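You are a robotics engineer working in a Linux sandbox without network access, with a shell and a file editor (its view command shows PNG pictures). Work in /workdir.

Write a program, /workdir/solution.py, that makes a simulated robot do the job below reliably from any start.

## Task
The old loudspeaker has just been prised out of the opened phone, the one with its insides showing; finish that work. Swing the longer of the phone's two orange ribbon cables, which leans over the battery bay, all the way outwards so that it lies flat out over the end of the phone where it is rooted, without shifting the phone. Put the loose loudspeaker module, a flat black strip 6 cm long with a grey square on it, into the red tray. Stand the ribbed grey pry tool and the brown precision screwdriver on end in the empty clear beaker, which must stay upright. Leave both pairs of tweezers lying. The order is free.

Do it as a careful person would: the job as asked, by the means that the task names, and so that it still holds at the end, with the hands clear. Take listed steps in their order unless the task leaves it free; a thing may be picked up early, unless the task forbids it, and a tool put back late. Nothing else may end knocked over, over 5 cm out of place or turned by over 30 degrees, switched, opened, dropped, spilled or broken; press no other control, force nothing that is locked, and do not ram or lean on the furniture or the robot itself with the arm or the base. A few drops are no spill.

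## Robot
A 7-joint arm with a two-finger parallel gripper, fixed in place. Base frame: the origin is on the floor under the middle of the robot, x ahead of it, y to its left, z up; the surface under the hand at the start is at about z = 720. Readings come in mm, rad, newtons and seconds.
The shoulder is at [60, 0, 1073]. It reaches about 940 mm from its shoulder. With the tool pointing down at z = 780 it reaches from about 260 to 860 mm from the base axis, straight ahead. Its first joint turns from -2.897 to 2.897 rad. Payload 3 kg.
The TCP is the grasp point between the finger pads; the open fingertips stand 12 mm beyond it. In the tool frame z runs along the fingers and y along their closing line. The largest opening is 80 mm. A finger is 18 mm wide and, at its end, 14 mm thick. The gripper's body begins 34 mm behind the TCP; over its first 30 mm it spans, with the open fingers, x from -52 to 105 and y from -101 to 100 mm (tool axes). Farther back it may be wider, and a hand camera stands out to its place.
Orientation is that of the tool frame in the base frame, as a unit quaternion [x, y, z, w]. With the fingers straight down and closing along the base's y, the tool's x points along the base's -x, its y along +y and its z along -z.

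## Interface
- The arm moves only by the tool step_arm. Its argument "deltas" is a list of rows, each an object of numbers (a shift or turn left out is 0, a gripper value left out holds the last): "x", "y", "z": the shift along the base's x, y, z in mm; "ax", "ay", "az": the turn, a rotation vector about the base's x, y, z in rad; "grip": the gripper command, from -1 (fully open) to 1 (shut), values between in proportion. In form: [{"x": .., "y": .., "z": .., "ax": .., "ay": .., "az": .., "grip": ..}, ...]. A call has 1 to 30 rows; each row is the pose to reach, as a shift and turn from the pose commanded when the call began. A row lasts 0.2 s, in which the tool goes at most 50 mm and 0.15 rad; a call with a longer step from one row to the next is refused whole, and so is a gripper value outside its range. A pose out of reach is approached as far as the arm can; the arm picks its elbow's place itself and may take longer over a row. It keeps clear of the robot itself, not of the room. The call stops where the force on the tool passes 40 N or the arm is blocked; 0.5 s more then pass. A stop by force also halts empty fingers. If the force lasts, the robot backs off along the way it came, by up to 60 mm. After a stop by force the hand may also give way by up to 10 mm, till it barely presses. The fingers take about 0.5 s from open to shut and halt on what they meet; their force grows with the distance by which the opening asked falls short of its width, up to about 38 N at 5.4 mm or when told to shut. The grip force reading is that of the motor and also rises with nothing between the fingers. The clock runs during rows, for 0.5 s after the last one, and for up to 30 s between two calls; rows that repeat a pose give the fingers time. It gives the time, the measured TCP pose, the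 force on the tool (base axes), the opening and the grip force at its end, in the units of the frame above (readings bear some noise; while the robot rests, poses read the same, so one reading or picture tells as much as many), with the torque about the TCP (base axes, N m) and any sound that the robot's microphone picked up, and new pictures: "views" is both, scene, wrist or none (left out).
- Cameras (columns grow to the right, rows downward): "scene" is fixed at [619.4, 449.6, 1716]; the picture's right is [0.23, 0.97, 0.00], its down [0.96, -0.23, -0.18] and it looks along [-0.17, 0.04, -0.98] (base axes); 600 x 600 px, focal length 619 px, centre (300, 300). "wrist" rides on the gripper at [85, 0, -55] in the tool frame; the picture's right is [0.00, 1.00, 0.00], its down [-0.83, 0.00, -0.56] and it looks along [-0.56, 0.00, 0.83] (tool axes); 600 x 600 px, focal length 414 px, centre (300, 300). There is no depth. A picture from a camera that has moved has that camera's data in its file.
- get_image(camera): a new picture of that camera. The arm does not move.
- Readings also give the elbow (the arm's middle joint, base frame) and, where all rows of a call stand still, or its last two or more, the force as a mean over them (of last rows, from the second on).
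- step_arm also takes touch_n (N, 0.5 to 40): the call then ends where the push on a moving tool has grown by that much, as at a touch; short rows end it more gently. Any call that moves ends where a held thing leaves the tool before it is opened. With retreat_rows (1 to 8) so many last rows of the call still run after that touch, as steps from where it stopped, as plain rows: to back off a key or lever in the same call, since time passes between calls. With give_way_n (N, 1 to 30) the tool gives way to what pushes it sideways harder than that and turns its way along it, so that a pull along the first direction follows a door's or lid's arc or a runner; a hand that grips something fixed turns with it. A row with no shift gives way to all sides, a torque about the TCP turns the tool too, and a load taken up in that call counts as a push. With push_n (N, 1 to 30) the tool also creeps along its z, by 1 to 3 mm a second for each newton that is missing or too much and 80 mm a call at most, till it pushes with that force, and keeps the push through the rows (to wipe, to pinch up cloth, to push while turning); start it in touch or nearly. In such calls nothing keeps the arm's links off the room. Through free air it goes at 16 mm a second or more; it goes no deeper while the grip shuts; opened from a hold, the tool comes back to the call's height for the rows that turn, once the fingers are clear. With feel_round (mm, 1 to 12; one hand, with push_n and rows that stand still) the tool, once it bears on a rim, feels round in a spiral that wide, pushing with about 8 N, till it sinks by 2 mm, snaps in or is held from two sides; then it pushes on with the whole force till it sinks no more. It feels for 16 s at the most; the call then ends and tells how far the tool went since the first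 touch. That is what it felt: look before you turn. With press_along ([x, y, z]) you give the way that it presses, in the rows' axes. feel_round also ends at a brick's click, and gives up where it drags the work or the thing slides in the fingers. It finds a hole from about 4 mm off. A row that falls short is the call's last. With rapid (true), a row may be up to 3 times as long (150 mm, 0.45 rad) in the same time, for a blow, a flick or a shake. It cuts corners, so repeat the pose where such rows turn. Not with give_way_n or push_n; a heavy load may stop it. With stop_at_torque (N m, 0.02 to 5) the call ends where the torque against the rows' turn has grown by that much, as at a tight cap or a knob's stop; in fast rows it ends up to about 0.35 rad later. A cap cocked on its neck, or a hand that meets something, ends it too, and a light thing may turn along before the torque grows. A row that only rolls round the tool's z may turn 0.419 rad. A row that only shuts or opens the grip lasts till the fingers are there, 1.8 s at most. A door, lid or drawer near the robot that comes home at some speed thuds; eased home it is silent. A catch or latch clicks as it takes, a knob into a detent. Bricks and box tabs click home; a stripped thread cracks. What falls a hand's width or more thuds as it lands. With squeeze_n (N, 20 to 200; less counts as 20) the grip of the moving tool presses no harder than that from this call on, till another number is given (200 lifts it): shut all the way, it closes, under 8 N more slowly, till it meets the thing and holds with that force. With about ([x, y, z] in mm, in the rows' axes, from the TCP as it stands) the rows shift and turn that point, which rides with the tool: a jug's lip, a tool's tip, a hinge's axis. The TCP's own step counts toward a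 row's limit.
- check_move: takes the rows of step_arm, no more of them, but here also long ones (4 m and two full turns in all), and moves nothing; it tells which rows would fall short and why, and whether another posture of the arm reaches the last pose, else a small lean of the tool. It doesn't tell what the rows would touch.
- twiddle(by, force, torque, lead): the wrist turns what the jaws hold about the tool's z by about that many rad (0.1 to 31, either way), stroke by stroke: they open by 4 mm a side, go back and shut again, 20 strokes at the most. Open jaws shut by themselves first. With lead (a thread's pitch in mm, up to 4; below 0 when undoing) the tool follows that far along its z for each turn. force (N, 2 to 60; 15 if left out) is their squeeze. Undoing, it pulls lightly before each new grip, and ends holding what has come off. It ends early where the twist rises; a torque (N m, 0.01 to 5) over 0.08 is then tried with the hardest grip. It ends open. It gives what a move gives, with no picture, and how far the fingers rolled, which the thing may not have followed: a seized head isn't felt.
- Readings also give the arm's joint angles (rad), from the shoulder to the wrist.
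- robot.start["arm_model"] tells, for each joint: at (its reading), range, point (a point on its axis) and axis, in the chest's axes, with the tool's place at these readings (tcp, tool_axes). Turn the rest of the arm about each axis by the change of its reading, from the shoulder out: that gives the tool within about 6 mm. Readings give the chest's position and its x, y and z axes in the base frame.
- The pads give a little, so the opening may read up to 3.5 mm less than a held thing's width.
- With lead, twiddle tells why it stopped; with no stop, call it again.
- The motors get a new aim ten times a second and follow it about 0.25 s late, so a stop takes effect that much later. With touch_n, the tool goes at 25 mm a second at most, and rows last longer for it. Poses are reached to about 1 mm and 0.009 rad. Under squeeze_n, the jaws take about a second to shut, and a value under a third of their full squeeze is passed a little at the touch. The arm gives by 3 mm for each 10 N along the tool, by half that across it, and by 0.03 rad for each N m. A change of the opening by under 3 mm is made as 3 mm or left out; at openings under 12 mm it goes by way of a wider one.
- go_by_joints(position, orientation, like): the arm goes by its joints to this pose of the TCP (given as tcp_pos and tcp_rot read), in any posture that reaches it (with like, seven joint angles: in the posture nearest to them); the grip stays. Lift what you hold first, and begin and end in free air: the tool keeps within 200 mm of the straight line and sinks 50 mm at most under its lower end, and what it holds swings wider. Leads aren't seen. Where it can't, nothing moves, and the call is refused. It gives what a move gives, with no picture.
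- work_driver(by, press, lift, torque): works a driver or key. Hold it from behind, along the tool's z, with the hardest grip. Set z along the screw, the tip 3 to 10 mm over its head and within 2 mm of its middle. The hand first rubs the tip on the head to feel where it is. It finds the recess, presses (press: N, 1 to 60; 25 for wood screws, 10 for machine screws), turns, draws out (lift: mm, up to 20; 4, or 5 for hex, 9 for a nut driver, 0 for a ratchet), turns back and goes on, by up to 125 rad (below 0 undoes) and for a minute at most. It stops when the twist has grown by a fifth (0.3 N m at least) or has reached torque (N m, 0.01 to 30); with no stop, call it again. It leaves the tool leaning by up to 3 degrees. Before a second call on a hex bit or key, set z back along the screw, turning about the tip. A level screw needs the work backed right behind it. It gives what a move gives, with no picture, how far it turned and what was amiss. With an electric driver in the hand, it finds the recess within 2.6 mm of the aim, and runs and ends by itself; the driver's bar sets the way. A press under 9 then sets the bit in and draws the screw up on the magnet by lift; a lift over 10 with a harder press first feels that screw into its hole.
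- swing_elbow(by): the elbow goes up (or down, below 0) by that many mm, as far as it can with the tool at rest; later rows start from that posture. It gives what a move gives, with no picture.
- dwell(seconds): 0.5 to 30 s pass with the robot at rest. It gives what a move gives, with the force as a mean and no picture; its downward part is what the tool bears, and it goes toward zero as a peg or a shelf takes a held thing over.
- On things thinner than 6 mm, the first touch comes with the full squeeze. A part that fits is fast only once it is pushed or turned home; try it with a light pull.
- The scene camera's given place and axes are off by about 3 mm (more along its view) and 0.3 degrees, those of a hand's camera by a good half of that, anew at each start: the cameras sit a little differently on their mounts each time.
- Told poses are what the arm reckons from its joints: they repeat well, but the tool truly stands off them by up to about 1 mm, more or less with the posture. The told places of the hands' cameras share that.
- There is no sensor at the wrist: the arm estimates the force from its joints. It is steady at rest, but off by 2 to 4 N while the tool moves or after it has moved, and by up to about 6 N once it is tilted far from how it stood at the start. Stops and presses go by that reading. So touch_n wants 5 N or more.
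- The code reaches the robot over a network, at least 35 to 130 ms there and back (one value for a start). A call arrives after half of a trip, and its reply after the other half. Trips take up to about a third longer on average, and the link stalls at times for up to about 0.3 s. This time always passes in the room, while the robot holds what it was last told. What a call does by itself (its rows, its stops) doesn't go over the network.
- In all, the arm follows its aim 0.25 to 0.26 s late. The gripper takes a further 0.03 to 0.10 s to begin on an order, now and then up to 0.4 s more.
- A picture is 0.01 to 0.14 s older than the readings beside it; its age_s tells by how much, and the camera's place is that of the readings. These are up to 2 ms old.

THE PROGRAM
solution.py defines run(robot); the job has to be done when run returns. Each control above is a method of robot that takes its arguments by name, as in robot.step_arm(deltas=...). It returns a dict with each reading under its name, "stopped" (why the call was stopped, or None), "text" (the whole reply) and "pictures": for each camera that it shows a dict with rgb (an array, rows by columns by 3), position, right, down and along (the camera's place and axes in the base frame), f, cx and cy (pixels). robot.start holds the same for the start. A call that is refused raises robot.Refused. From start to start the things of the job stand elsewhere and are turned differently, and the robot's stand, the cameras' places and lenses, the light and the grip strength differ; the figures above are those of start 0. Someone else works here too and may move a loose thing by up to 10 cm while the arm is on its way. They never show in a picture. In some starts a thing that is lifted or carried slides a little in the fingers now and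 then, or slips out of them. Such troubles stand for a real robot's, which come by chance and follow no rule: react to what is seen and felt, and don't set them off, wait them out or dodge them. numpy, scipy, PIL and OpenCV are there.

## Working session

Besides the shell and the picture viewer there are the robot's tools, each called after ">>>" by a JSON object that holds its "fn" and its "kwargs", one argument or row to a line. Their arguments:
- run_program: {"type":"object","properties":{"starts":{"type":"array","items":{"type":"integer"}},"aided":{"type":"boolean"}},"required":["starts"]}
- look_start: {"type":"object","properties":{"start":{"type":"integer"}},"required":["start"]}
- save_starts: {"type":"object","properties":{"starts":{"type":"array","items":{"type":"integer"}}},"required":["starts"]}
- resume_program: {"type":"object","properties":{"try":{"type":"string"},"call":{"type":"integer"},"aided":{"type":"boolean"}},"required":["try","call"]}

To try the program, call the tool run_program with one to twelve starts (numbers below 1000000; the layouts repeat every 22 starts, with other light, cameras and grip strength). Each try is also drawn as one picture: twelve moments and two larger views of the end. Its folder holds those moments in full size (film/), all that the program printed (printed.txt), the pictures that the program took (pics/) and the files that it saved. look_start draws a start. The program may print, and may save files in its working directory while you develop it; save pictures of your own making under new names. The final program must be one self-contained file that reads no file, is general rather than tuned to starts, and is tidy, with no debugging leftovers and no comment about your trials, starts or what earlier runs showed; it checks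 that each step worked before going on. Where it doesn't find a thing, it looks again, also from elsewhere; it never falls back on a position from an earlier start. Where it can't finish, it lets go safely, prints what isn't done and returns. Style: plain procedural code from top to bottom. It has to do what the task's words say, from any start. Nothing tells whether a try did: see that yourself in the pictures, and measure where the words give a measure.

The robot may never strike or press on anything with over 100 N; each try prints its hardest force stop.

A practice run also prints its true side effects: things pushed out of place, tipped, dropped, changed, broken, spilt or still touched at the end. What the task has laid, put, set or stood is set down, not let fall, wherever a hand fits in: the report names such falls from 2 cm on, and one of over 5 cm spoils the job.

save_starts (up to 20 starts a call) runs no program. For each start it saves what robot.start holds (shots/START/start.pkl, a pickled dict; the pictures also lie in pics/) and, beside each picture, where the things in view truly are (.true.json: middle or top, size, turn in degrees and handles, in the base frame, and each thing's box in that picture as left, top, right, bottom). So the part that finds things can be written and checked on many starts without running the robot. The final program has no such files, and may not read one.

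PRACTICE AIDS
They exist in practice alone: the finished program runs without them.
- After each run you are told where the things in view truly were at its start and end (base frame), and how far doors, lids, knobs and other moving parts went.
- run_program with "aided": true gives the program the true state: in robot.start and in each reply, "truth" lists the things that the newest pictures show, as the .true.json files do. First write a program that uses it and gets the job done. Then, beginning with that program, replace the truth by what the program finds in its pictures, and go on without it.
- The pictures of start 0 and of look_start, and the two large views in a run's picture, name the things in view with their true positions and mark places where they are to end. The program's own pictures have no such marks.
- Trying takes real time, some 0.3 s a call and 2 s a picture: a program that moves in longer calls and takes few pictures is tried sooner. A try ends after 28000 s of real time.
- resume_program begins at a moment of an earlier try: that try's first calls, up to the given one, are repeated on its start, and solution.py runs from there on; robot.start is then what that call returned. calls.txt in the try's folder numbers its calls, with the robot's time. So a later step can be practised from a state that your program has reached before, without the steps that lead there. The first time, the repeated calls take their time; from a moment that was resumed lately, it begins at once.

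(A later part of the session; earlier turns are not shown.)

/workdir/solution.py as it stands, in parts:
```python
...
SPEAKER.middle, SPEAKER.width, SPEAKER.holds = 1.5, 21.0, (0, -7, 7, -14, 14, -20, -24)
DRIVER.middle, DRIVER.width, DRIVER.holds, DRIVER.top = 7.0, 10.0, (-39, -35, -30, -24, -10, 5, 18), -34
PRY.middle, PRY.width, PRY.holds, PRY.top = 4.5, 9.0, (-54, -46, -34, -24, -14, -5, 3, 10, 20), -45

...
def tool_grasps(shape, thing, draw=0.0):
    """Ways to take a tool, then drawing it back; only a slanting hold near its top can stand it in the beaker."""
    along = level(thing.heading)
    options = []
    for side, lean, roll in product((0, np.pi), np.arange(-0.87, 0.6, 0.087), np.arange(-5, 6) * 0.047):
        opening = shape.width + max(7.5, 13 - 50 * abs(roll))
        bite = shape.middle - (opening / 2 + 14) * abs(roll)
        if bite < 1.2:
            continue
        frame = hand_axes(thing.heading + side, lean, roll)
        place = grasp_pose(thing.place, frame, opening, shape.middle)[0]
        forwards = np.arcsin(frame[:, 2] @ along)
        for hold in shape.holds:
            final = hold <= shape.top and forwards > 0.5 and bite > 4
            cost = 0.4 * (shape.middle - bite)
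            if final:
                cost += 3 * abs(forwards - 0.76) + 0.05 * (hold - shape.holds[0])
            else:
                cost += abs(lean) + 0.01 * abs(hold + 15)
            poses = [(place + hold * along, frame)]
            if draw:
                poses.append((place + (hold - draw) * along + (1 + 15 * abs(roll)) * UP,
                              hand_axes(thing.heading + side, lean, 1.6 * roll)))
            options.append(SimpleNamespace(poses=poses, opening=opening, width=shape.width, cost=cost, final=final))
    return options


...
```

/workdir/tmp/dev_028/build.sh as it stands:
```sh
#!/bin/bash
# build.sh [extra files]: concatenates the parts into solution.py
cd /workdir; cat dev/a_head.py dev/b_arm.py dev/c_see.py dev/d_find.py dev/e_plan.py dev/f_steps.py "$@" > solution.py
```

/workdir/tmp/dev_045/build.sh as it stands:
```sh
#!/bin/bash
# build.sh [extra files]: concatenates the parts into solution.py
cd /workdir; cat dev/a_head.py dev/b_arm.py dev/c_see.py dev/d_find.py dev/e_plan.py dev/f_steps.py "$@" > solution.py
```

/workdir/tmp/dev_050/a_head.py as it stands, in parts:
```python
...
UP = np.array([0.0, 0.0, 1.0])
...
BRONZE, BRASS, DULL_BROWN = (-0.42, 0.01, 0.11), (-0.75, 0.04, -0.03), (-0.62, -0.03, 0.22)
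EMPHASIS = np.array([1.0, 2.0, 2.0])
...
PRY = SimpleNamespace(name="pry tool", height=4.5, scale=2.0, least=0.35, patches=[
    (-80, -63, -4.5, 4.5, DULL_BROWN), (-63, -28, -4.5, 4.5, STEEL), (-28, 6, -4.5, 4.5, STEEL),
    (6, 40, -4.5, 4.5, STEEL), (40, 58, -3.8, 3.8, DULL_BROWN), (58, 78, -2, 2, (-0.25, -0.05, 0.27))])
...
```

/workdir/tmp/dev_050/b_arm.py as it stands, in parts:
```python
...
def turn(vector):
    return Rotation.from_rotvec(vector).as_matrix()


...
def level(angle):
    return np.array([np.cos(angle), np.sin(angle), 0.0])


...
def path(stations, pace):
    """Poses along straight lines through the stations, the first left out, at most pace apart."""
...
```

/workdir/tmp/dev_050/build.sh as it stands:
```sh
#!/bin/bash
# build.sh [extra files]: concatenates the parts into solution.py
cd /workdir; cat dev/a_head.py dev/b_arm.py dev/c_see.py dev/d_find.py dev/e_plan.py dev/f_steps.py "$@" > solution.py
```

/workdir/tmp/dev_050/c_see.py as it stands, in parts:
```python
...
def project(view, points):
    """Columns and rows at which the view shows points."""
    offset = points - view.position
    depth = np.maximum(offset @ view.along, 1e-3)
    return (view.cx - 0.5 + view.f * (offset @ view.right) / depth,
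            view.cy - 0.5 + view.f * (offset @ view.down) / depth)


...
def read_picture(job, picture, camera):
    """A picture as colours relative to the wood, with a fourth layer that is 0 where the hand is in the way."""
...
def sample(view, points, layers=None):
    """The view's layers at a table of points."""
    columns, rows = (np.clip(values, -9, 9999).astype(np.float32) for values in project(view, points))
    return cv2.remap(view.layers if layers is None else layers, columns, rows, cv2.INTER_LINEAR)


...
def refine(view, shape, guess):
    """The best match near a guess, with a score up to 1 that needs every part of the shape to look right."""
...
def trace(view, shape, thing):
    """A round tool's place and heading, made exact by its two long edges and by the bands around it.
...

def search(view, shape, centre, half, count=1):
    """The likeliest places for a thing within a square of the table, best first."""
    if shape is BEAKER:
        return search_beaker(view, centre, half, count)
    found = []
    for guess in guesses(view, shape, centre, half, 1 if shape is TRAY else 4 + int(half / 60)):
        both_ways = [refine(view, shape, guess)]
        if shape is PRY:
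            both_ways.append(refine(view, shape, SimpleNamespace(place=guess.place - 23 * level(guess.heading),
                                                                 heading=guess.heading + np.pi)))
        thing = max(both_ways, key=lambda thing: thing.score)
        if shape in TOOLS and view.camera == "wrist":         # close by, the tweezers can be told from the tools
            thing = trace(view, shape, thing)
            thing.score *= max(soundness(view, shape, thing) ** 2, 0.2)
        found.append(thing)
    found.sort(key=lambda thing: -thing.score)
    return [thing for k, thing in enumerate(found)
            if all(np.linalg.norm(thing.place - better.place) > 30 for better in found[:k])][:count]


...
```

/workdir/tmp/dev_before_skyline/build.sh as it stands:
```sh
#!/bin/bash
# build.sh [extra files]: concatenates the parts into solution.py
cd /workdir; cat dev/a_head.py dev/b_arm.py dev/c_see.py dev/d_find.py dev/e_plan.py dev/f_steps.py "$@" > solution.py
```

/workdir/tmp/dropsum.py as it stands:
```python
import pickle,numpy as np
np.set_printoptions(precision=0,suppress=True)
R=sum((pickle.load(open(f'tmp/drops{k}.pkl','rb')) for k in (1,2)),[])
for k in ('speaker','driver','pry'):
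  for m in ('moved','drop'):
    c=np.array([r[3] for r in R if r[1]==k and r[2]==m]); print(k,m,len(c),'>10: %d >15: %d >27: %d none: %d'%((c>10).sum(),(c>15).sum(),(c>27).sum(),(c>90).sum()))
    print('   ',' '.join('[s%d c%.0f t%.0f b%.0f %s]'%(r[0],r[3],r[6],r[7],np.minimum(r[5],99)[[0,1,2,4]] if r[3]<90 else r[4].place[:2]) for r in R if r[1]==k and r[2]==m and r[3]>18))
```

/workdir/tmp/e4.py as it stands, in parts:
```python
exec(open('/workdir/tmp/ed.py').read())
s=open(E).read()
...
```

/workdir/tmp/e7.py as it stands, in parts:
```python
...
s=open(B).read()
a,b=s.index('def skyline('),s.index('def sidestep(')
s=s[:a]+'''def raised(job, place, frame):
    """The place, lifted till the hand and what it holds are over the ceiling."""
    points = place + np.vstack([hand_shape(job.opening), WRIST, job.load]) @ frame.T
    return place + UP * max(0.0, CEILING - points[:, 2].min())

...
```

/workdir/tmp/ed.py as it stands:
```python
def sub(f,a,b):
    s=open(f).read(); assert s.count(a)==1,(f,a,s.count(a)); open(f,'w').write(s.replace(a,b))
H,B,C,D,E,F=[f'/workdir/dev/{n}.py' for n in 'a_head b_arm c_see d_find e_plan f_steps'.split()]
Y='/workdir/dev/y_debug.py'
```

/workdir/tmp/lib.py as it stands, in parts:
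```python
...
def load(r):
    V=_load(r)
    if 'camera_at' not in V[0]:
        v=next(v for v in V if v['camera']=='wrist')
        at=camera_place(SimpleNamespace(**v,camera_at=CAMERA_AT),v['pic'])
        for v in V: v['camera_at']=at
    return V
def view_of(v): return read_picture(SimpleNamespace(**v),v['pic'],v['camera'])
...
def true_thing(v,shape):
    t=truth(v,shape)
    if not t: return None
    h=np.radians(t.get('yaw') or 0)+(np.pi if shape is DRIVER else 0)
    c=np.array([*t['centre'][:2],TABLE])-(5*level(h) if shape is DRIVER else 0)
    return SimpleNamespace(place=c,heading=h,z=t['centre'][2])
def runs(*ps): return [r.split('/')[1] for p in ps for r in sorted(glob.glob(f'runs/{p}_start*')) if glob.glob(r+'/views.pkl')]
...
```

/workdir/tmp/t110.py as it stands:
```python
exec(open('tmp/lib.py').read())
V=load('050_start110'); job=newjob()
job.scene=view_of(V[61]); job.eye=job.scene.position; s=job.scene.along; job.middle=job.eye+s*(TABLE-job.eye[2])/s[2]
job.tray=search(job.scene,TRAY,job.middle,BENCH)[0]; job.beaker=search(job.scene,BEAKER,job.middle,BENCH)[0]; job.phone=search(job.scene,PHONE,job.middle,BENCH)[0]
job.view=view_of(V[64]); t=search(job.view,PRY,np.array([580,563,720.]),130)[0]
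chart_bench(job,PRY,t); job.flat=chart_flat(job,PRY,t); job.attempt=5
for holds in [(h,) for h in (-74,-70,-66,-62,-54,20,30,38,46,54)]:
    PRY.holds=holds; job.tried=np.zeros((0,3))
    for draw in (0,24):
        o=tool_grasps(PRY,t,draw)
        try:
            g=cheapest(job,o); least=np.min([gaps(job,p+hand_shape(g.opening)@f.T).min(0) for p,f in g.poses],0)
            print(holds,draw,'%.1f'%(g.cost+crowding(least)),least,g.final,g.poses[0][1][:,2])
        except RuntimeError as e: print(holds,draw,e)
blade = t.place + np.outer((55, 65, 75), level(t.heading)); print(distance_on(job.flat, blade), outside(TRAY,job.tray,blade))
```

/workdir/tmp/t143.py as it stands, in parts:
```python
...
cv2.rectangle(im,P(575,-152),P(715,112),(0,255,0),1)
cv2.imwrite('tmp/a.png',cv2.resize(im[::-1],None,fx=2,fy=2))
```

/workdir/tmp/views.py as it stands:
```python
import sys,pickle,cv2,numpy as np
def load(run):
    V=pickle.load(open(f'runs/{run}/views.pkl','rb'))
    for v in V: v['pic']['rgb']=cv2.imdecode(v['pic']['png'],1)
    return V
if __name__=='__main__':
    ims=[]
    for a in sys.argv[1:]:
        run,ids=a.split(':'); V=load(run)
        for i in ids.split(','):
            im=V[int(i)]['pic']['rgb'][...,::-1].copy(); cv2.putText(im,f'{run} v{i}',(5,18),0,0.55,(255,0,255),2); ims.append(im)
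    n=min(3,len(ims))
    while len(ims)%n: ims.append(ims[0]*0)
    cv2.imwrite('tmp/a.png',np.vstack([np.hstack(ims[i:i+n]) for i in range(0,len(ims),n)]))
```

```bash
cd /workdir && cat > tmp/flip.py <<'EOF'
exec(open('tmp/lib.py').read())
import re,os
out=[]
for r in runs('03*','04*','05*'):
    log=open(f'runs/{r}/log.txt').read() if os.path.exists(f'runs/{r}/log.txt') else ''
    ids=[int(m) for m in re.findall(r'search pry tool v(\d+) wrist',log)]
    if not ids: continue
    try: V=load(r)
    except Exception as e: continue
    for i in ids:
        if i>=len(V): continue
        v=V[i]; t=true_thing(v,PRY) if v['truth'] else None
        if not t or t.z>735: continue
        view=view_of(v); c,rw=project(view,t.place)
        if not(60<c<540 and 60<rw<430): continue
        out.append((r,i,{k:x for k,x in v.items() if k not in('pic','truth')},{k:x for k,x in v['pic'].items() if k!='rgb'},t))
pickle.dump(out,open('tmp/pryviews.pkl','wb')); print(len(out))
EOF
python tmp/flip.py; cat > tmp/flip2.py <<'EOF'
exec(open('tmp/lib.py').read())
D=pickle.load(open('tmp/pryviews.pkl','rb')); res=[]
for n,(r,i,v,pic,t) in enumerate(D):
    pic['rgb']=cv2.imdecode(pic['png'],1); view=read_picture(SimpleNamespace(**v),pic,'wrist')
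    a=refine(view,PRY,t); b=refine(view,PRY,SimpleNamespace(place=t.place-23*level(t.heading),heading=t.heading+np.pi))
    res.append((a.score-b.score,a.score,b.score,r,i,n)); del pic['rgb']
res.sort()
for x in res[:16]: print('%.2f %.2f %.2f'%x[:3],*x[3:])
print(np.percentile([x[0] for x in res],[10,25,50,75]))
EOF
python tmp/flip2.py
```

```text
91
-0.08 0.51 0.59 050_start125 128 83
-0.04 0.67 0.71 049_start117 43 49
-0.01 0.65 0.66 050_start110 78 71
-0.01 0.66 0.67 050_start110 85 72
-0.01 0.65 0.66 050_start110 92 73
-0.01 0.66 0.67 050_start110 106 74
-0.01 0.66 0.67 050_start110 120 76
-0.01 0.66 0.67 050_start110 134 78
-0.01 0.66 0.66 050_start110 127 77
-0.00 0.66 0.67 050_start110 113 75
-0.00 0.65 0.66 050_start110 71 70
-0.00 0.66 0.66 050_start110 141 79
-0.00 0.64 0.65 050_start110 64 69
0.00 0.76 0.75 030_start108 27 2
0.02 0.80 0.77 044_start4 26 12
0.05 0.51 0.46 050_start110 62 68
[-0.    0.09  0.13  0.15]
```

```bash
cd /workdir && cat > tmp/flip3.py <<'EOF'
exec(open('tmp/lib.py').read())
D=pickle.load(open('tmp/pryviews.pkl','rb')); ims=[]
for n in (83,49,71,2,12,68,0,20,30,40,60,88):
    r,i,v,pic,t=D[n]; pic['rgb']=cv2.imdecode(pic['png'],1); view=read_picture(SimpleNamespace(**v),pic,'wrist')
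    u,w=np.meshgrid(np.arange(-112,90,0.25),np.arange(-14,14,0.25)); own=np.dstack([u,w,0*u+3])
    im=sample(view,t.place+own@turn(UP*t.heading).T,pic['rgb'].astype(np.float32)).astype(np.uint8)[...,::-1].copy()
    cv2.putText(im,f'{r} v{i}',(3,14),0,0.5,(255,0,255),1); ims.append(im)
cv2.imwrite('tmp/a.png',np.hstack([np.vstack(ims[:6]),np.vstack(ims[6:])]))
EOF
python tmp/flip3.py
```

```text
(no output)
```

View /workdir/tmp/a.png

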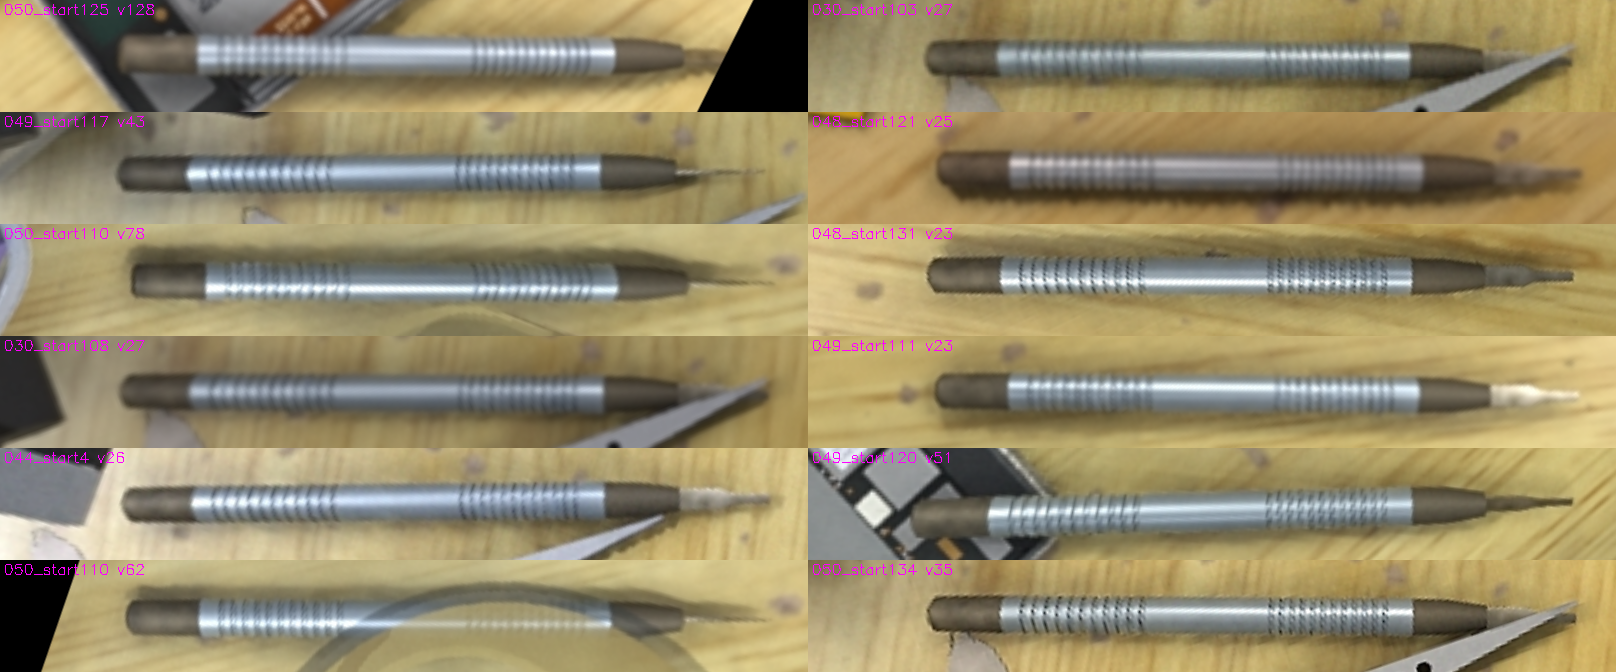

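```bash
cd /workdir && cat > tmp/flip4.py <<'EOF'
exec(open('tmp/lib.py').read())
D=pickle.load(open('tmp/pryviews.pkl','rb')); res=[]
def taper(view,thing,v,us=(52,56.1)):
    u=np.arange(*us); own=np.array([[(a,b,PRY.middle) for a in ends for b in (-v,v)] for ends in (u,-23-u)])
    layers=sample(view,thing.place+own@turn(UP*thing.heading).T)
    miss=np.linalg.norm((layers[...,:3]-DULL_BROWN)*EMPHASIS,axis=2)
    return miss[0].mean()-miss[1].mean() if (layers[...,3]>0.99).all() else 0.0
for n,(r,i,v,pic,t) in enumerate(D):
    pic['rgb']=cv2.imdecode(pic['png'],1); view=read_picture(SimpleNamespace(**v),pic,'wrist')
    a=trace(view,PRY,refine(view,PRY,t)); b=trace(view,PRY,refine(view,PRY,SimpleNamespace(place=t.place-23*level(t.heading),heading=t.heading+np.pi)))
    res.append((a.score-b.score,*[taper(view,x,w) for w in (3.2,3.6,4.0) for x in (a,b)],n)); del pic['rgb']
R=np.array(res); R=R[R[:,0].argsort()]
print(R[:18]); print('worst by taper'); print(R[(R[:,3]-R[:,4]).argsort()[:8]])
for k in (0.2,0.4,0.8): print(k,[np.sort(R[:,0]+k*(R[:,j]-R[:,j+1]))[:4] for j in (1,3,5)])
EOF
python tmp/flip4.py
```

```text
[[-0.08  0.29 -0.29  0.34 -0.33  0.4  -0.32 83.  ]
 [-0.04  0.08 -0.1   0.17 -0.17  0.41 -0.4  49.  ]
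 [-0.01  0.21 -0.15  0.18 -0.1   0.18 -0.12 71.  ]
 [-0.01  0.13 -0.16  0.1  -0.1   0.11 -0.06 72.  ]
 [-0.01  0.18 -0.17  0.15 -0.11  0.15 -0.07 73.  ]
 [-0.01  0.13 -0.14  0.11 -0.09  0.11 -0.06 74.  ]
 [-0.01  0.16 -0.23  0.14 -0.2   0.15 -0.2  76.  ]
 [-0.01  0.13 -0.17  0.13 -0.15  0.17 -0.15 78.  ]
 [-0.01  0.15 -0.11  0.11 -0.07  0.12 -0.06 77.  ]
 [-0.    0.14 -0.2   0.13 -0.17  0.17 -0.17 75.  ]
 [-0.    0.17 -0.16  0.14 -0.11  0.13 -0.06 70.  ]
 [-0.    0.14 -0.15  0.13 -0.14  0.16 -0.15 79.  ]
 [-0.    0.09 -0.08  0.05 -0.02  0.07  0.01 69.  ]
 [ 0.    0.    0.    0.    0.    0.    0.    2.  ]
 [ 0.02  0.    0.    0.    0.    0.    0.   12.  ]
 [ 0.05  0.17 -0.21  0.1  -0.18  0.09 -0.11 68.  ]
 [ 0.06  0.16 -0.11  0.17 -0.18  0.25 -0.3  56.  ]
 [ 0.06  0.09 -0.09  0.05 -0.07  0.1  -0.05 16.  ]]
worst by taper
[[ 0.16  0.08 -0.02 -0.07  0.1  -0.1   0.14 24.  ]
 [ 0.09  0.05  0.06 -0.04  0.12 -0.02  0.18 26.  ]
 [ 0.11 -0.06  0.07 -0.1   0.03 -0.06  0.04 57.  ]
 [ 0.12 -0.   -0.02 -0.05  0.06 -0.03  0.11 27.  ]
 [ 0.16 -0.03  0.02 -0.05  0.07  0.04  0.11 64.  ]
 [ 0.14  0.04  0.01 -0.1   0.01 -0.1  -0.04 86.  ]
 [ 0.09  0.02 -0.07 -0.04  0.02 -0.07  0.12 54.  ]
 [ 0.13  0.04  0.04 -0.    0.06  0.03  0.06 67.  ]]
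0.2 [array([-0.  ,  0.  ,  0.02,  0.03]), array([0.  , 0.01, 0.02, 0.03]), array([0.  , 0.01, 0.02, 0.02])]
0.4 [array([0.  , 0.02, 0.03, 0.06]), array([0.  , 0.02, 0.03, 0.03]), array([0.  , 0.01, 0.02, 0.02])]
0.8 [array([0.  , 0.  , 0.02, 0.09]), array([-0.03,  0.  ,  0.01,  0.02]), array([-0.07, -0.06, -0.03,  0.  ])]
```

```bash
cd /workdir && python tmp/views.py 030_start108:27 044_start4:26 048_start131:23
```

```text
(no output)
```

View /workdir/tmp/a.png

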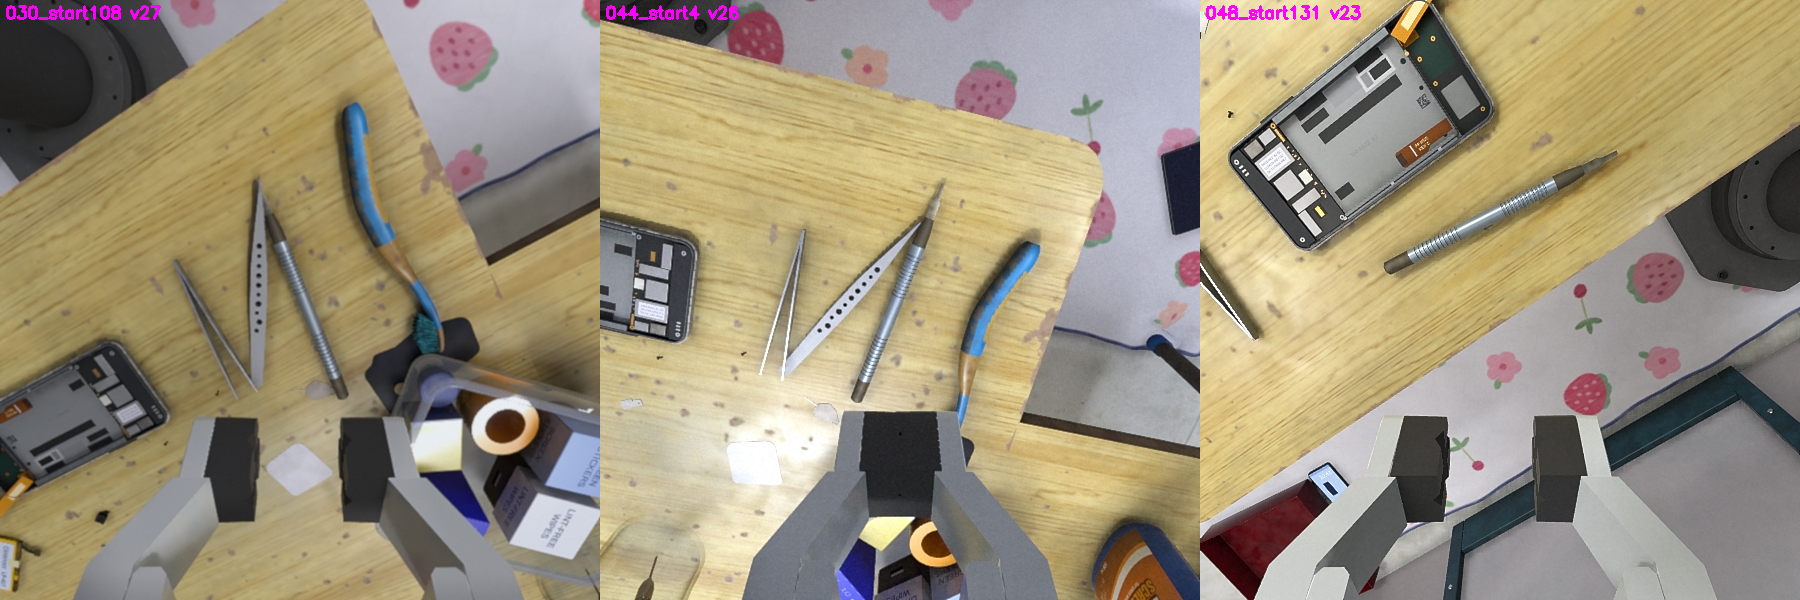

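```bash
cd /workdir && cat > tmp/flip5.py <<'EOF'
exec(open('tmp/lib.py').read())
D=pickle.load(open('tmp/pryviews.pkl','rb')); res=[]
def tap(view,thing,v,u0,u1):
    own=np.array([[(u+k,b,PRY.middle) for k in range(4) for b in (-v,v)] for u in (u0,u1)])
    layers=sample(view,thing.place+own@turn(UP*thing.heading).T)
    miss=np.linalg.norm((layers[...,:3]-DULL_BROWN)*EMPHASIS,axis=2)
    return miss[1].mean()-miss[0].mean() if (layers[...,3]>0.99).all() else np.nan
def blade(view,thing):
    u,w=np.meshgrid(np.arange(60,72.),np.arange(-5,5.1,0.5)); own=np.dstack([u,w,0*u+PRY.middle])
    layers=sample(view,thing.place+own@turn(UP*thing.heading).T); cut=np.median(layers[...,:3],1)*EMPHASIS
    if (layers[...,3]<0.99).any(): return np.nan
    return np.linalg.norm(cut[7:14]-(cut[0]+cut[-1])/2,axis=1).max()
for n,(r,i,v,pic,t) in enumerate(D):
    pic['rgb']=cv2.imdecode(pic['png'],1); view=read_picture(SimpleNamespace(**v),pic,'wrist')
    a=trace(view,PRY,refine(view,PRY,t)); b=trace(view,PRY,refine(view,PRY,SimpleNamespace(place=t.place-23*level(t.heading),heading=t.heading+np.pi)))
    res.append((a.score-b.score,*[tap(view,x,w,42,u1) for w,u1 in ((2.8,53),(3.2,52),(3.2,53),(3.6,52)) for x in (a,b)],blade(view,a),blade(view,b),n)); del pic['rgb']
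R=np.array(res); R=R[R[:,0].argsort()]
print(R[:17]); print(np.nanpercentile(R[:,1:-1],[0,5,25,50,75,95,100],axis=0))
EOF
python tmp/flip5.py
```

```text
[[-0.08  0.21 -0.01  0.18 -0.01  0.21  0.    0.17  0.04   nan  0.63 83.  ]
 [-0.04  0.19 -0.04  0.14 -0.11  0.17 -0.08  0.11 -0.11  0.37   nan 49.  ]
 [-0.01  0.21 -0.02  0.2  -0.01  0.21  0.03  0.15  0.02  0.39  0.05 71.  ]
 [-0.01  0.13  0.04  0.11  0.01  0.11  0.05  0.11  0.03  0.37  0.07 72.  ]
 [-0.01  0.12  0.03  0.09  0.01  0.11  0.04  0.08  0.02  0.34  0.05 73.  ]
 [-0.01  0.1   0.06  0.07  0.02  0.09  0.07  0.07  0.04  0.35  0.06 74.  ]
 [-0.01  0.11 -0.04  0.08 -0.03  0.1  -0.    0.09 -0.02  0.33  0.05 76.  ]
 [-0.01  0.09  0.01  0.08  0.03  0.09  0.06  0.08  0.04  0.31  0.06 78.  ]
 [-0.01  0.17  0.02  0.15  0.    0.16  0.05  0.15  0.02  0.36  0.05 77.  ]
 [-0.    0.12 -0.03  0.09 -0.02  0.1   0.02  0.08 -0.    0.37  0.05 75.  ]
 [-0.    0.11  0.    0.09 -0.02  0.1   0.02  0.07 -0.01  0.36  0.05 70.  ]
 [-0.    0.13 -0.01  0.11  0.01  0.11  0.04  0.08  0.03  0.45  0.05 79.  ]
 [-0.    0.09  0.03  0.05  0.01  0.06  0.05  0.05  0.04  0.45  0.04 69.  ]
 [ 0.    0.18   nan  0.17   nan  0.18   nan  0.13   nan  0.66   nan  2.  ]
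 [ 0.02  0.23   nan  0.19   nan  0.2    nan  0.07   nan  0.63   nan 12.  ]
 [ 0.05  0.08  0.01  0.1  -0.01  0.12  0.01  0.09 -0.01  0.42  0.04 68.  ]
 [ 0.06  0.16  0.02  0.16  0.    0.18  0.02  0.11 -0.02  0.66  0.04 56.  ]]
[[ 0.   -0.04 -0.02 -0.11 -0.03 -0.08 -0.03 -0.11  0.31  0.01]
 [ 0.08 -0.01  0.05 -0.03  0.06 -0.01  0.02 -0.05  0.34  0.02]
 [ 0.12  0.03  0.1  -0.    0.12  0.04  0.07 -0.01  0.52  0.03]
 [ 0.19  0.05  0.15  0.02  0.16  0.06  0.1   0.02  0.62  0.05]
 [ 0.25  0.08  0.2   0.05  0.21  0.1   0.14  0.04  0.7   0.08]
 [ 0.37  0.13  0.34  0.09  0.33  0.18  0.2   0.09  0.81  0.25]
 [ 0.49  0.2   0.47  0.12  0.54  0.22  0.36  0.12  0.84  0.63]]
```

```bash
cd /workdir && python - <<'EOF'
exec(open('/workdir/tmp/ed.py').read())
sub(C,'''def search(view, shape, centre, half, count=1):
''','''def blade_shows(view, thing):
    """Up to 1: how clearly a line, however thin, runs on where the pry tool's blade should be."""
    u, v = np.meshgrid(np.arange(60, 72.0), np.arange(-6, 6.1, 0.5))
    layers = sample(view, thing.place + np.dstack([u, v, 0 * u + PRY.middle]) @ turn(UP * thing.heading).T)
    cut = np.median(layers[..., :3], 1) * EMPHASIS
    contrast = np.linalg.norm(cut[7:-7] - (cut[0] + cut[-1]) / 2, axis=1).max()
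    return min(contrast / 0.4, 1.0) if (layers[..., 3] > 0.99).all() else 0.5


def search(view, shape, centre, half, count=1):
''')
sub(C,'''        both_ways = [refine(view, shape, guess)]
        if shape is PRY:
            both_ways.append(refine(view, shape, SimpleNamespace(place=guess.place - 23 * level(guess.heading),
                                                                 heading=guess.heading + np.pi)))
        thing = max(both_ways, key=lambda thing: thing.score)
''','''        thing = refine(view, shape, guess)
        if shape is PRY:                          # but for the blade, its two ends look alike
            turned = SimpleNamespace(place=guess.place - 23 * level(guess.heading), heading=guess.heading + np.pi)
            thing = max(thing, refine(view, shape, turned), key=lambda way: way.score * (4 + blade_shows(view, way)))
''')
EOF
cat > tmp/flip6.py <<'EOF'
exec(open('tmp/lib.py').read())
D=pickle.load(open('tmp/pryviews.pkl','rb')); res=[]
for n,(r,i,v,pic,t) in enumerate(D):
    pic['rgb']=cv2.imdecode(pic['png'],1); view=read_picture(SimpleNamespace(**v),pic,'wrist')
    a=refine(view,PRY,t); b=refine(view,PRY,SimpleNamespace(place=t.place-23*level(t.heading),heading=t.heading+np.pi))
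    A,B=blade_shows(view,a),blade_shows(view,b); s=search(view,PRY,t.place+[9,-7,0],130)[0]
    res.append((a.score*(4+A)/(b.score*(4+B)+1e-6),a.score,b.score,A,B,np.cos(s.heading-t.heading),np.linalg.norm(s.place-t.place),s.score,n)); del pic['rgb']
R=np.array(res); R=R[R[:,0].argsort()]; print(R[:10]); print(R[(R[:,5]<0.9)|(R[:,6]>6)])
EOF
python tmp/flip6.py; sed -i 's/t=search(job.view,PRY,np.array(\[580,563,720.\]),130)\[0\]/t=search(job.view,PRY,np.array([580,563,720.]),130)[0]; print(t)/' tmp/t110.py; python tmp/t110.py | grep -v "no room"
```

```text
[[ 0.78  0.51  0.59  0.5   1.   -1.   22.48  0.59 83.  ]
 [ 1.05  0.67  0.71  1.    0.5   1.    1.15  0.67 49.  ]
 [ 1.12  0.76  0.75  1.    0.5   1.    0.51  0.76  2.  ]
 [ 1.12  0.59  0.52  1.    1.    1.    0.79  0.59 61.  ]
 [ 1.13  0.77  0.71  1.    0.79  1.    1.24  0.77 16.  ]
 [ 1.15  0.8   0.77  1.    0.5   1.    1.29  0.45 12.  ]
 [ 1.17  0.84  0.7   0.5   0.66  1.    0.89  0.84 50.  ]
 [ 1.17  0.66  0.67  1.    0.21  1.    1.17  0.66 72.  ]
 [ 1.17  0.65  0.66  0.99  0.2   1.    1.58  0.65 73.  ]
 [ 1.17  0.66  0.67  0.97  0.19  1.    1.26  0.66 76.  ]]
[[ 0.78  0.51  0.59  0.5   1.   -1.   22.48  0.59 83.  ]]
namespace(place=array([580.99, 563.08, 720.  ]), heading=np.float64(4.941904090153221), score=np.float32(0.6431852))
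(46,) 0 18.6 [ 1.02  3.65 42.5  42.5  -1.5 ] False [ 0.01  0.51 -0.86]
[12.9  21.32 30.89] [79.05 69.31 59.57]
```

```bash
cd /workdir && cp tmp/solution_050.py solution.py && (timeout 280 python tmp/drops.py "range(0,22,2)" 1 & timeout 280 python tmp/drops.py "range(1,22,2)" 2; wait); python tmp/dropsum.py | cut -c1-700; python - <<'EOF'
exec(open('/workdir/tmp/ed.py').read())
sub(H,"(-54, -46, -34, -24, -14, -5, 3, 10, 20), -45","(-54, -70, -46, -34, -24, -14, -5, 3, 10, 20, 46), -45")
sub(E,'''            cost = 0.4 * (shape.middle - bite)
''','''            cost = 0.4 * (shape.middle - bite) + 0.3 * max(0, abs(hold + 12) - 42)        # the ends are a last resort
''')
sub(E,"0.05 * (hold - shape.holds[0])","0.05 * abs(hold - shape.holds[0])")
EOF
dev/build.sh; awk 'length>120' solution.py; (timeout 280 python tmp/drops.py "range(0,22,2)" 1 & timeout 280 python tmp/drops.py "range(1,22,2)" 2; wait); python tmp/dropsum.py | tail -4 | cut -c1-700
```

```text
speaker moved 88 >10: 16 >15: 11 >27: 8 none: 7
    [s6 c99 t83 b76 [683. 508.]] [s6 c99 t94 b70 [636. 519.]] [s6 c99 t102 b56 [655. 527.]] [s1 c25 t57 b94 [10.  5. -9. 35.]] [s1 c34 t74 b83 [ 11.   4. -10.  24.]] [s3 c21 t97 b59 [ 2. 12. 99. -2.]] [s5 c99 t80 b79 [580. 505.]] [s5 c99 t67 b67 [548. 492.]] [s11 c99 t13 b126 [597. 388.]] [s11 c99 t10 b117 [619. 385.]]
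speaker drop 88 >10: 10 >15: 7 >27: 4 none: 3
    [s14 c99 t49 b76 [496. 519.]] [s1 c21 t10 b141 [ 3.  3. 36. -1.]] [s5 c22 t28 b108 [11.  3. 99. -8.]] [s5 c29 t124 b59 [ 4. 54. 13. -6.]] [s5 c20 t43 b96 [ 3. 16. 82. -3.]] [s11 c99 t19 b126 [591. 394.]] [s21 c99 t76 b60 [679. 514.]]
driver moved 88 >10: 1 >15: 1 >27: 0 none: 0
    
driver drop 88 >10: 13 >15: 10 >27: 9 none: 9
    [s0 c99 t260 b119 [591. 685.]] [s4 c99 t226 b97 [545. 549.]] [s6 c99 t84 b81 [699. 509.]] [s14 c19 t36 b102 [ 1. 19. 64.  2.]] [s1 c99 t145 b66 [804. -61.]] [s3 c99 t29 b124 [631. 465.]] [s5 c99 t85 b82 [445. 510.]] [s11 c99 t187 b80 [646. 562.]] [s19 c99 t149 b73 [631. 503.]] [s21 c99 t94 b105 [588. 523.]]
pry moved 88 >10: 15 >15: 8 >27: 6 none: 6
    [s0 c99 t355 b326 [373. 780.]] [s14 c99 t338 b353 [277. 828.]] [s18 c18 t326 b271 [99. 99. -4. -3.]] [s18 c23 t329 b269 [99. 99. -6. -3.]] [s17 c99 t442 b332 [381. 778.]] [s21 c99 t369 b359 [385. 779.]] [s21 c99 t354 b331 [410. 766.]] [s21 c99 t364 b351 [392. 774.]]
pry drop 88 >10: 14 >15: 12 >27: 11 none: 11
    [s0 c99 t153 b68 [556. 578.]] [s6 c99 t71 b89 [644. 496.]] [s1 c99 t178 b81 [835. -45.]] [s3 c99 t78 b81 [584. 518.]] [s5 c99 t66 b73 [475. 491.]] [s7 c26 t287 b94 [ 3. 99. -6.  8.]] [s11 c99 t77 b89 [593. 452.]] [s11 c99 t129 b102 [574. 504.]] [s15 c99 t274 b64 [880. 109.]] [s17 c99 t294 b87 [678. 665.]] [s21 c99 t93 b51 [655. 529.]] [s21 c99 t22 b113 [680. 461.]]
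pry moved 88 >10: 15 >15: 8 >27: 6 none: 6
    [s0 c99 t355 b326 [373. 780.]] [s14 c99 t338 b353 [277. 828.]] [s18 c18 t326 b271 [99. 99. -4. -3.]] [s18 c21 t329 b269 [99. 99. -3. -2.]] [s17 c99 t442 b332 [381. 778.]] [s21 c99 t369 b359 [385. 779.]] [s21 c99 t354 b331 [410. 766.]] [s21 c99 t364 b351 [392. 774.]]
pry drop 88 >10: 12 >15: 7 >27: 5 none: 4
    [s6 c99 t71 b89 [644. 496.]] [s1 c99 t178 b81 [835. -45.]] [s5 c99 t66 b73 [475. 491.]] [s7 c26 t287 b94 [ 3. 99. -6.  8.]] [s15 c28 t274 b64 [11. 99. -8. 12.]] [s17 c99 t294 b87 [678. 665.]] [s21 c24 t93 b51 [ 1. 19. 75.  6.]]
```

```bash
cd /workdir && python - <<'EOF'
exec(open('/workdir/tmp/ed.py').read())
sub(H,"(-39, -35, -30, -24, -10, 5, 18), -34","(-39, -35, -30, -24, -10, 5, 18, 31), -34")
EOF
dev/build.sh; awk 'length>120' solution.py; (timeout 280 python tmp/drops.py "range(0,22,2)" 1 & timeout 280 python tmp/drops.py "range(1,22,2)" 2; wait); python tmp/dropsum.py | sed -n 5,8p | cut -c1-700; python tmp/plan.py "range(22)" > tmp/p2.txt 2>&1; cp tmp/solution_050.py solution.py;  python tmp/plan.py "range(22)" > tmp/p1.txt 2>&1; dev/build.sh; diff <(sed 's/ [0-9.]*s\b//' tmp/p1.txt) <(sed 's/ [0-9.]*s\b//' tmp/p2.txt) | cut -c1-420 | head -40
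```

```text
driver moved 88 >10: 1 >15: 1 >27: 0 none: 0
    
driver drop 88 >10: 12 >15: 8 >27: 6 none: 6
    [s0 c99 t260 b119 [591. 685.]] [s6 c99 t84 b81 [699. 509.]] [s1 c99 t145 b66 [804. -61.]] [s3 c99 t29 b124 [631. 465.]] [s11 c99 t187 b80 [646. 562.]] [s19 c99 t149 b73 [631. 503.]] [s21 c22 t94 b105 [ 1.  3. 99. 11.]]
5c5
< 4 cable c0.3 [0.7, 0.0, 0.0, -0.5] g[56. 30. 26. 19.] | spe c0.3 o35 u2 fw0.17 roll0.00 cam-1 F g[14. 24. 60. 33.] | [strain 1.4] | tray c2.1 g9 | dri c5.4 o18 u-24 fw-0.00 roll-0.23 cam-1 relay g[45. 99.  8.  2.] |   spot c0.8 d[ 78. 102.] tw-0.8 |   c0.1 o23 u-41 fw0.78 roll0.00 cam+1 F g[99. 99. 99. 14.] | in c6.3 drop11 tilt0.55 g7 | pry c3.7 o22 u-14 fw-0.09 roll-0.00 cam-1 relay g[99. 99.  4.  3.] |   spot c0
---
> 4 cable c0.3 [0.7, 0.0, 0.0, -0.5] g[56. 30. 26. 19.] | spe c0.3 o35 u2 fw0.17 roll0.00 cam-1 F g[14. 24. 60. 33.] | [strain 1.2] | tray c2.6 g6 | dri c5.4 o18 u-24 fw-0.00 roll-0.23 cam-1 relay g[45. 99.  8.  2.] |   spot c0.8 d[ 78. 102.] tw-0.8 |   c0.1 o23 u-41 fw0.78 roll0.00 cam+1 F g[99. 99. 99. 14.] | in c6.3 drop11 tilt0.55 g7 | pry c3.7 o22 u-14 fw-0.09 roll-0.00 cam-1 relay g[99. 99.  4.  3.] |   spot c0
12c12
< 11 cable c0.6 [0.7, 0.0, 0.0, -1.0] g[53. 19. 26. 21.] | spe c4.2 o42 u-22 fw0.34 roll-0.00 cam-1 F g[39.  8. 60. 16.] | tray c3.6 g3 | dri c5.3 o18 u-24 fw-0.00 roll-0.23 cam-1 relay g[45. 99.  9.  2.] |   spot c0.8 d[80. 88.] tw-0.8 |   c0.1 o23 u-41 fw0.78 roll0.00 cam+1 F g[99. 88. 99. 14.] | in c6.3 drop11 tilt0.55 g7 | pry c3.5 o22 u-14 fw-0.09 roll-0.00 cam-1 relay g[99. 99.  5.  3.] |   spot c0.8 d[82. 59.]
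---
> 11 cable c0.6 [0.7, 0.0, 0.0, -1.0] g[53. 19. 26. 21.] | spe c4.2 o42 u-22 fw0.34 roll-0.00 cam-1 F g[39.  8. 60. 16.] | tray c3.7 g3 | dri c5.3 o18 u-24 fw-0.00 roll-0.23 cam-1 relay g[45. 99.  9.  2.] |   spot c0.8 d[80. 88.] tw-0.8 |   c0.1 o23 u-41 fw0.78 roll0.00 cam+1 F g[99. 88. 99. 14.] | in c6.3 drop11 tilt0.55 g7 | pry c3.5 o22 u-14 fw-0.09 roll-0.00 cam-1 relay g[99. 99.  5.  3.] |   spot c0.8 d[82. 59.]
14c14
< 13 cable c0.1 [0.7, 0.0, 0.0, 0.0] g[53. 26. 26. 10.] | spe c0.9 o35 u-5 fw0.35 roll0.00 cam-1 F g[20. 21. 58. 22.] | tray c3.0 g6 | dri c7.2 o18 u-24 fw-0.00 roll-0.23 cam-1 relay g[70. 99.  9. -2.] |   spot c2.6 d[ 63. 100.] tw0.5 |   c0.1 o23 u-41 fw0.78 roll0.00 cam+1 F g[70. 68. 19.  3.] | in c6.3 drop11 tilt0.55 g7 | pry c3.8 o20 u-4 fw-0.26 roll-0.05 cam-1 relay g[99. 99.  8.  2.] |   spot c2.6 d[104.  16.] 
---
> 13 cable c0.1 [0.7, 0.0, 0.0, 0.0] g[53. 26. 26. 10.] | spe c0.9 o35 u-5 fw0.35 roll0.00 cam-1 F g[20. 21. 58. 22.] | tray c4.0 g9 | dri c7.2 o18 u-24 fw-0.00 roll-0.23 cam-1 relay g[70. 99.  9. -2.] |   spot c2.6 d[ 63. 100.] tw0.5 |   c0.1 o23 u-41 fw0.78 roll0.00 cam+1 F g[70. 68. 19.  3.] | in c6.3 drop11 tilt0.55 g7 | pry c3.8 o20 u-4 fw-0.26 roll-0.05 cam-1 relay g[99. 99.  8.  2.] |   spot c2.6 d[104.  16.] 
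17c17
< 16 cable c0.1 [0.7, 0.0, 0.0, 0.0] g[60. 99. 25. 15.] | spe c0.3 o35 u2 fw0.17 roll0.00 cam-1 F g[16. 99. 62. 33.] | tray c0.7 g9 | dri c5.4 o18 u-24 fw-0.00 roll-0.23 cam-1 relay g[50. 99.  8.  2.] |   spot c1.0 d[-183.  213.] tw-0.5 |   c0.1 o23 u-41 fw0.78 roll0.00 cam+1 F g[66. 15. 58. 14.] | in c6.3 drop11 tilt0.55 g7 | pry c3.9 o20 u-14 fw-0.09 roll-0.05 cam-1 relay g[99. 99.  5.  5.] |   spot c1.3 d[ 51. 251
---
> 16 cable c0.1 [0.7, 0.0, 0.0, 0.0] g[60. 99. 25. 15.] | spe c0.3 o35 u2 fw0.17 roll0.00 cam-1 F g[16. 99. 62. 33.] | tray c1.5 g6 | dri c5.4 o18 u-24 fw-0.00 roll-0.23 cam-1 relay g[50. 99.  8.  2.] |   spot c1.0 d[-183.  213.] tw-0.5 |   c0.1 o23 u-41 fw0.78 roll0.00 cam+1 F g[66. 15. 58. 14.] | in c6.3 drop11 tilt0.55 g7 | pry c3.9 o20 u-14 fw-0.09 roll-0.05 cam-1 relay g[99. 99.  5.  5.] |   spot c1.3 d[ 51. 251
20,22c20,22
< 19 cable c0.1 [0.7, 0.0, 0.0, 0.0] g[54. 99. 26. 11.] | spe c0.3 o35 u2 fw0.17 roll0.00 cam-1 F g[13. 87. 62.  2.] | tray c0.7 g9 | dri c5.4 o18 u-24 fw-0.00 roll-0.23 cam-1 relay g[45. 99.  8.  2.] |   spot c0.8 d[81. 88.] tw-0.8 |   c0.1 o23 u-41 fw0.78 roll0.00 cam+1 F g[99. 99. 99. 14.] | in c6.3 drop11 tilt0.55 g7 | pry c3.5 o22 u-14 fw-0.09 roll-0.00 cam-1 relay g[99. 99.  5.  3.] |   spot c0.8 d[84. 44.] tw-
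< 20 cable c0.3 [0.7, 0.0, 0.0, 0.0] g[99. 99. 29. 16.] | spe c0.0 o35 u0 fw-0.00 roll0.00 cam-1 F g[99. 99. 62.  2.] | tray c2.1 g9 | dri c7.2 o18 u-24 fw-0.00 roll-0.23 cam-1 relay g[99. 99.  9. -2.] |   spot c0.8 d[-213.   65.] tw-0.3 |   c0.1 o23 u-41 fw0.78 roll0.00 cam+1 F g[99. 31. 99. 14.] | in c6.4 drop11 tilt0.55 g7 | pry c4.1 o17 u-15 fw-0.26 roll-0.09 cam-1 relay g[99. 99.  6.  3.] |   spot c0.8 d[77. 55.
< 21 cable c2.8 [0.6, -0.4, 0.0, 0.0] g[72. 41. 73. 14.] | spe c0.7 o35 u2 fw0.35 roll0.00 cam-1 F g[18. 28. 60.  2.] | tray c0.7 g9 | dri c7.2 o18 u-24 fw-0.00 roll-0.23 cam-1 relay g[55. 99.  9. -2.] |   spot c0.9 d[ 71. 147.] tw-0.8 |   c0.1 o23 u-41 fw0.78 roll0.00 cam+1 F g[99. 99. 99. 14.] | in c6.3 drop11 tilt0.55 g7 | pry c4.7 o16 u1 fw-0.26 roll-0.14 cam-1 relay g[99. 99.  8.  2.] |   spot c1.1 d[ 65. 162.] 
---
> 19 cable c0.1 [0.7, 0.0, 0.0, 0.0] g[54. 99. 26. 11.] | spe c0.3 o35 u2 fw0.17 roll0.00 cam-1 F g[13. 87. 62.  2.] | tray c2.1 g9 | dri c5.4 o18 u-24 fw-0.00 roll-0.23 cam-1 relay g[45. 99.  8.  2.] |   spot c0.8 d[81. 88.] tw-0.8 |   c0.1 o23 u-41 fw0.78 roll0.00 cam+1 F g[99. 99. 99. 14.] | in c6.3 drop11 tilt0.55 g7 | pry c3.5 o22 u-14 fw-0.09 roll-0.00 cam-1 relay g[99. 99.  5.  3.] |   spot c0.8 d[84. 44.] tw-
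> 20 cable c0.3 [0.7, 0.0, 0.0, 0.0] g[99. 99. 29. 16.] | spe c0.0 o35 u0 fw-0.00 roll0.00 cam-1 F g[99. 99. 62.  2.] | tray c2.3 g7 | dri c7.2 o18 u-24 fw-0.00 roll-0.23 cam-1 relay g[99. 99.  9. -2.] |   spot c0.8 d[-213.   65.] tw-0.3 |   c0.1 o23 u-41 fw0.78 roll0.00 cam+1 F g[99. 31. 99. 14.] | in c6.4 drop11 tilt0.55 g7 | pry c4.1 o17 u-15 fw-0.26 roll-0.09 cam-1 relay g[99. 99.  6.  3.] |   spot c0.8 d[77. 55.
> 21 cable c2.8 [0.6, -0.4, 0.0, 0.0] g[72. 41. 73. 14.] | spe c0.7 o35 u2 fw0.35 roll0.00 cam-1 F g[18. 28. 60.  2.] | tray c3.7 g10 | dri c7.2 o18 u-24 fw-0.00 roll-0.23 cam-1 relay g[55. 99.  9. -2.] |   spot c0.9 d[ 71. 147.] tw-0.8 |   c0.1 o23 u-41 fw0.78 roll0.00 cam+1 F g[99. 99. 99. 14.] | in c6.3 drop11 tilt0.55 g7 | pry c4.7 o16 u1 fw-0.26 roll-0.14 cam-1 relay g[99. 99.  8.  2.] |   spot c1.1 d[ 65. 162.]
```

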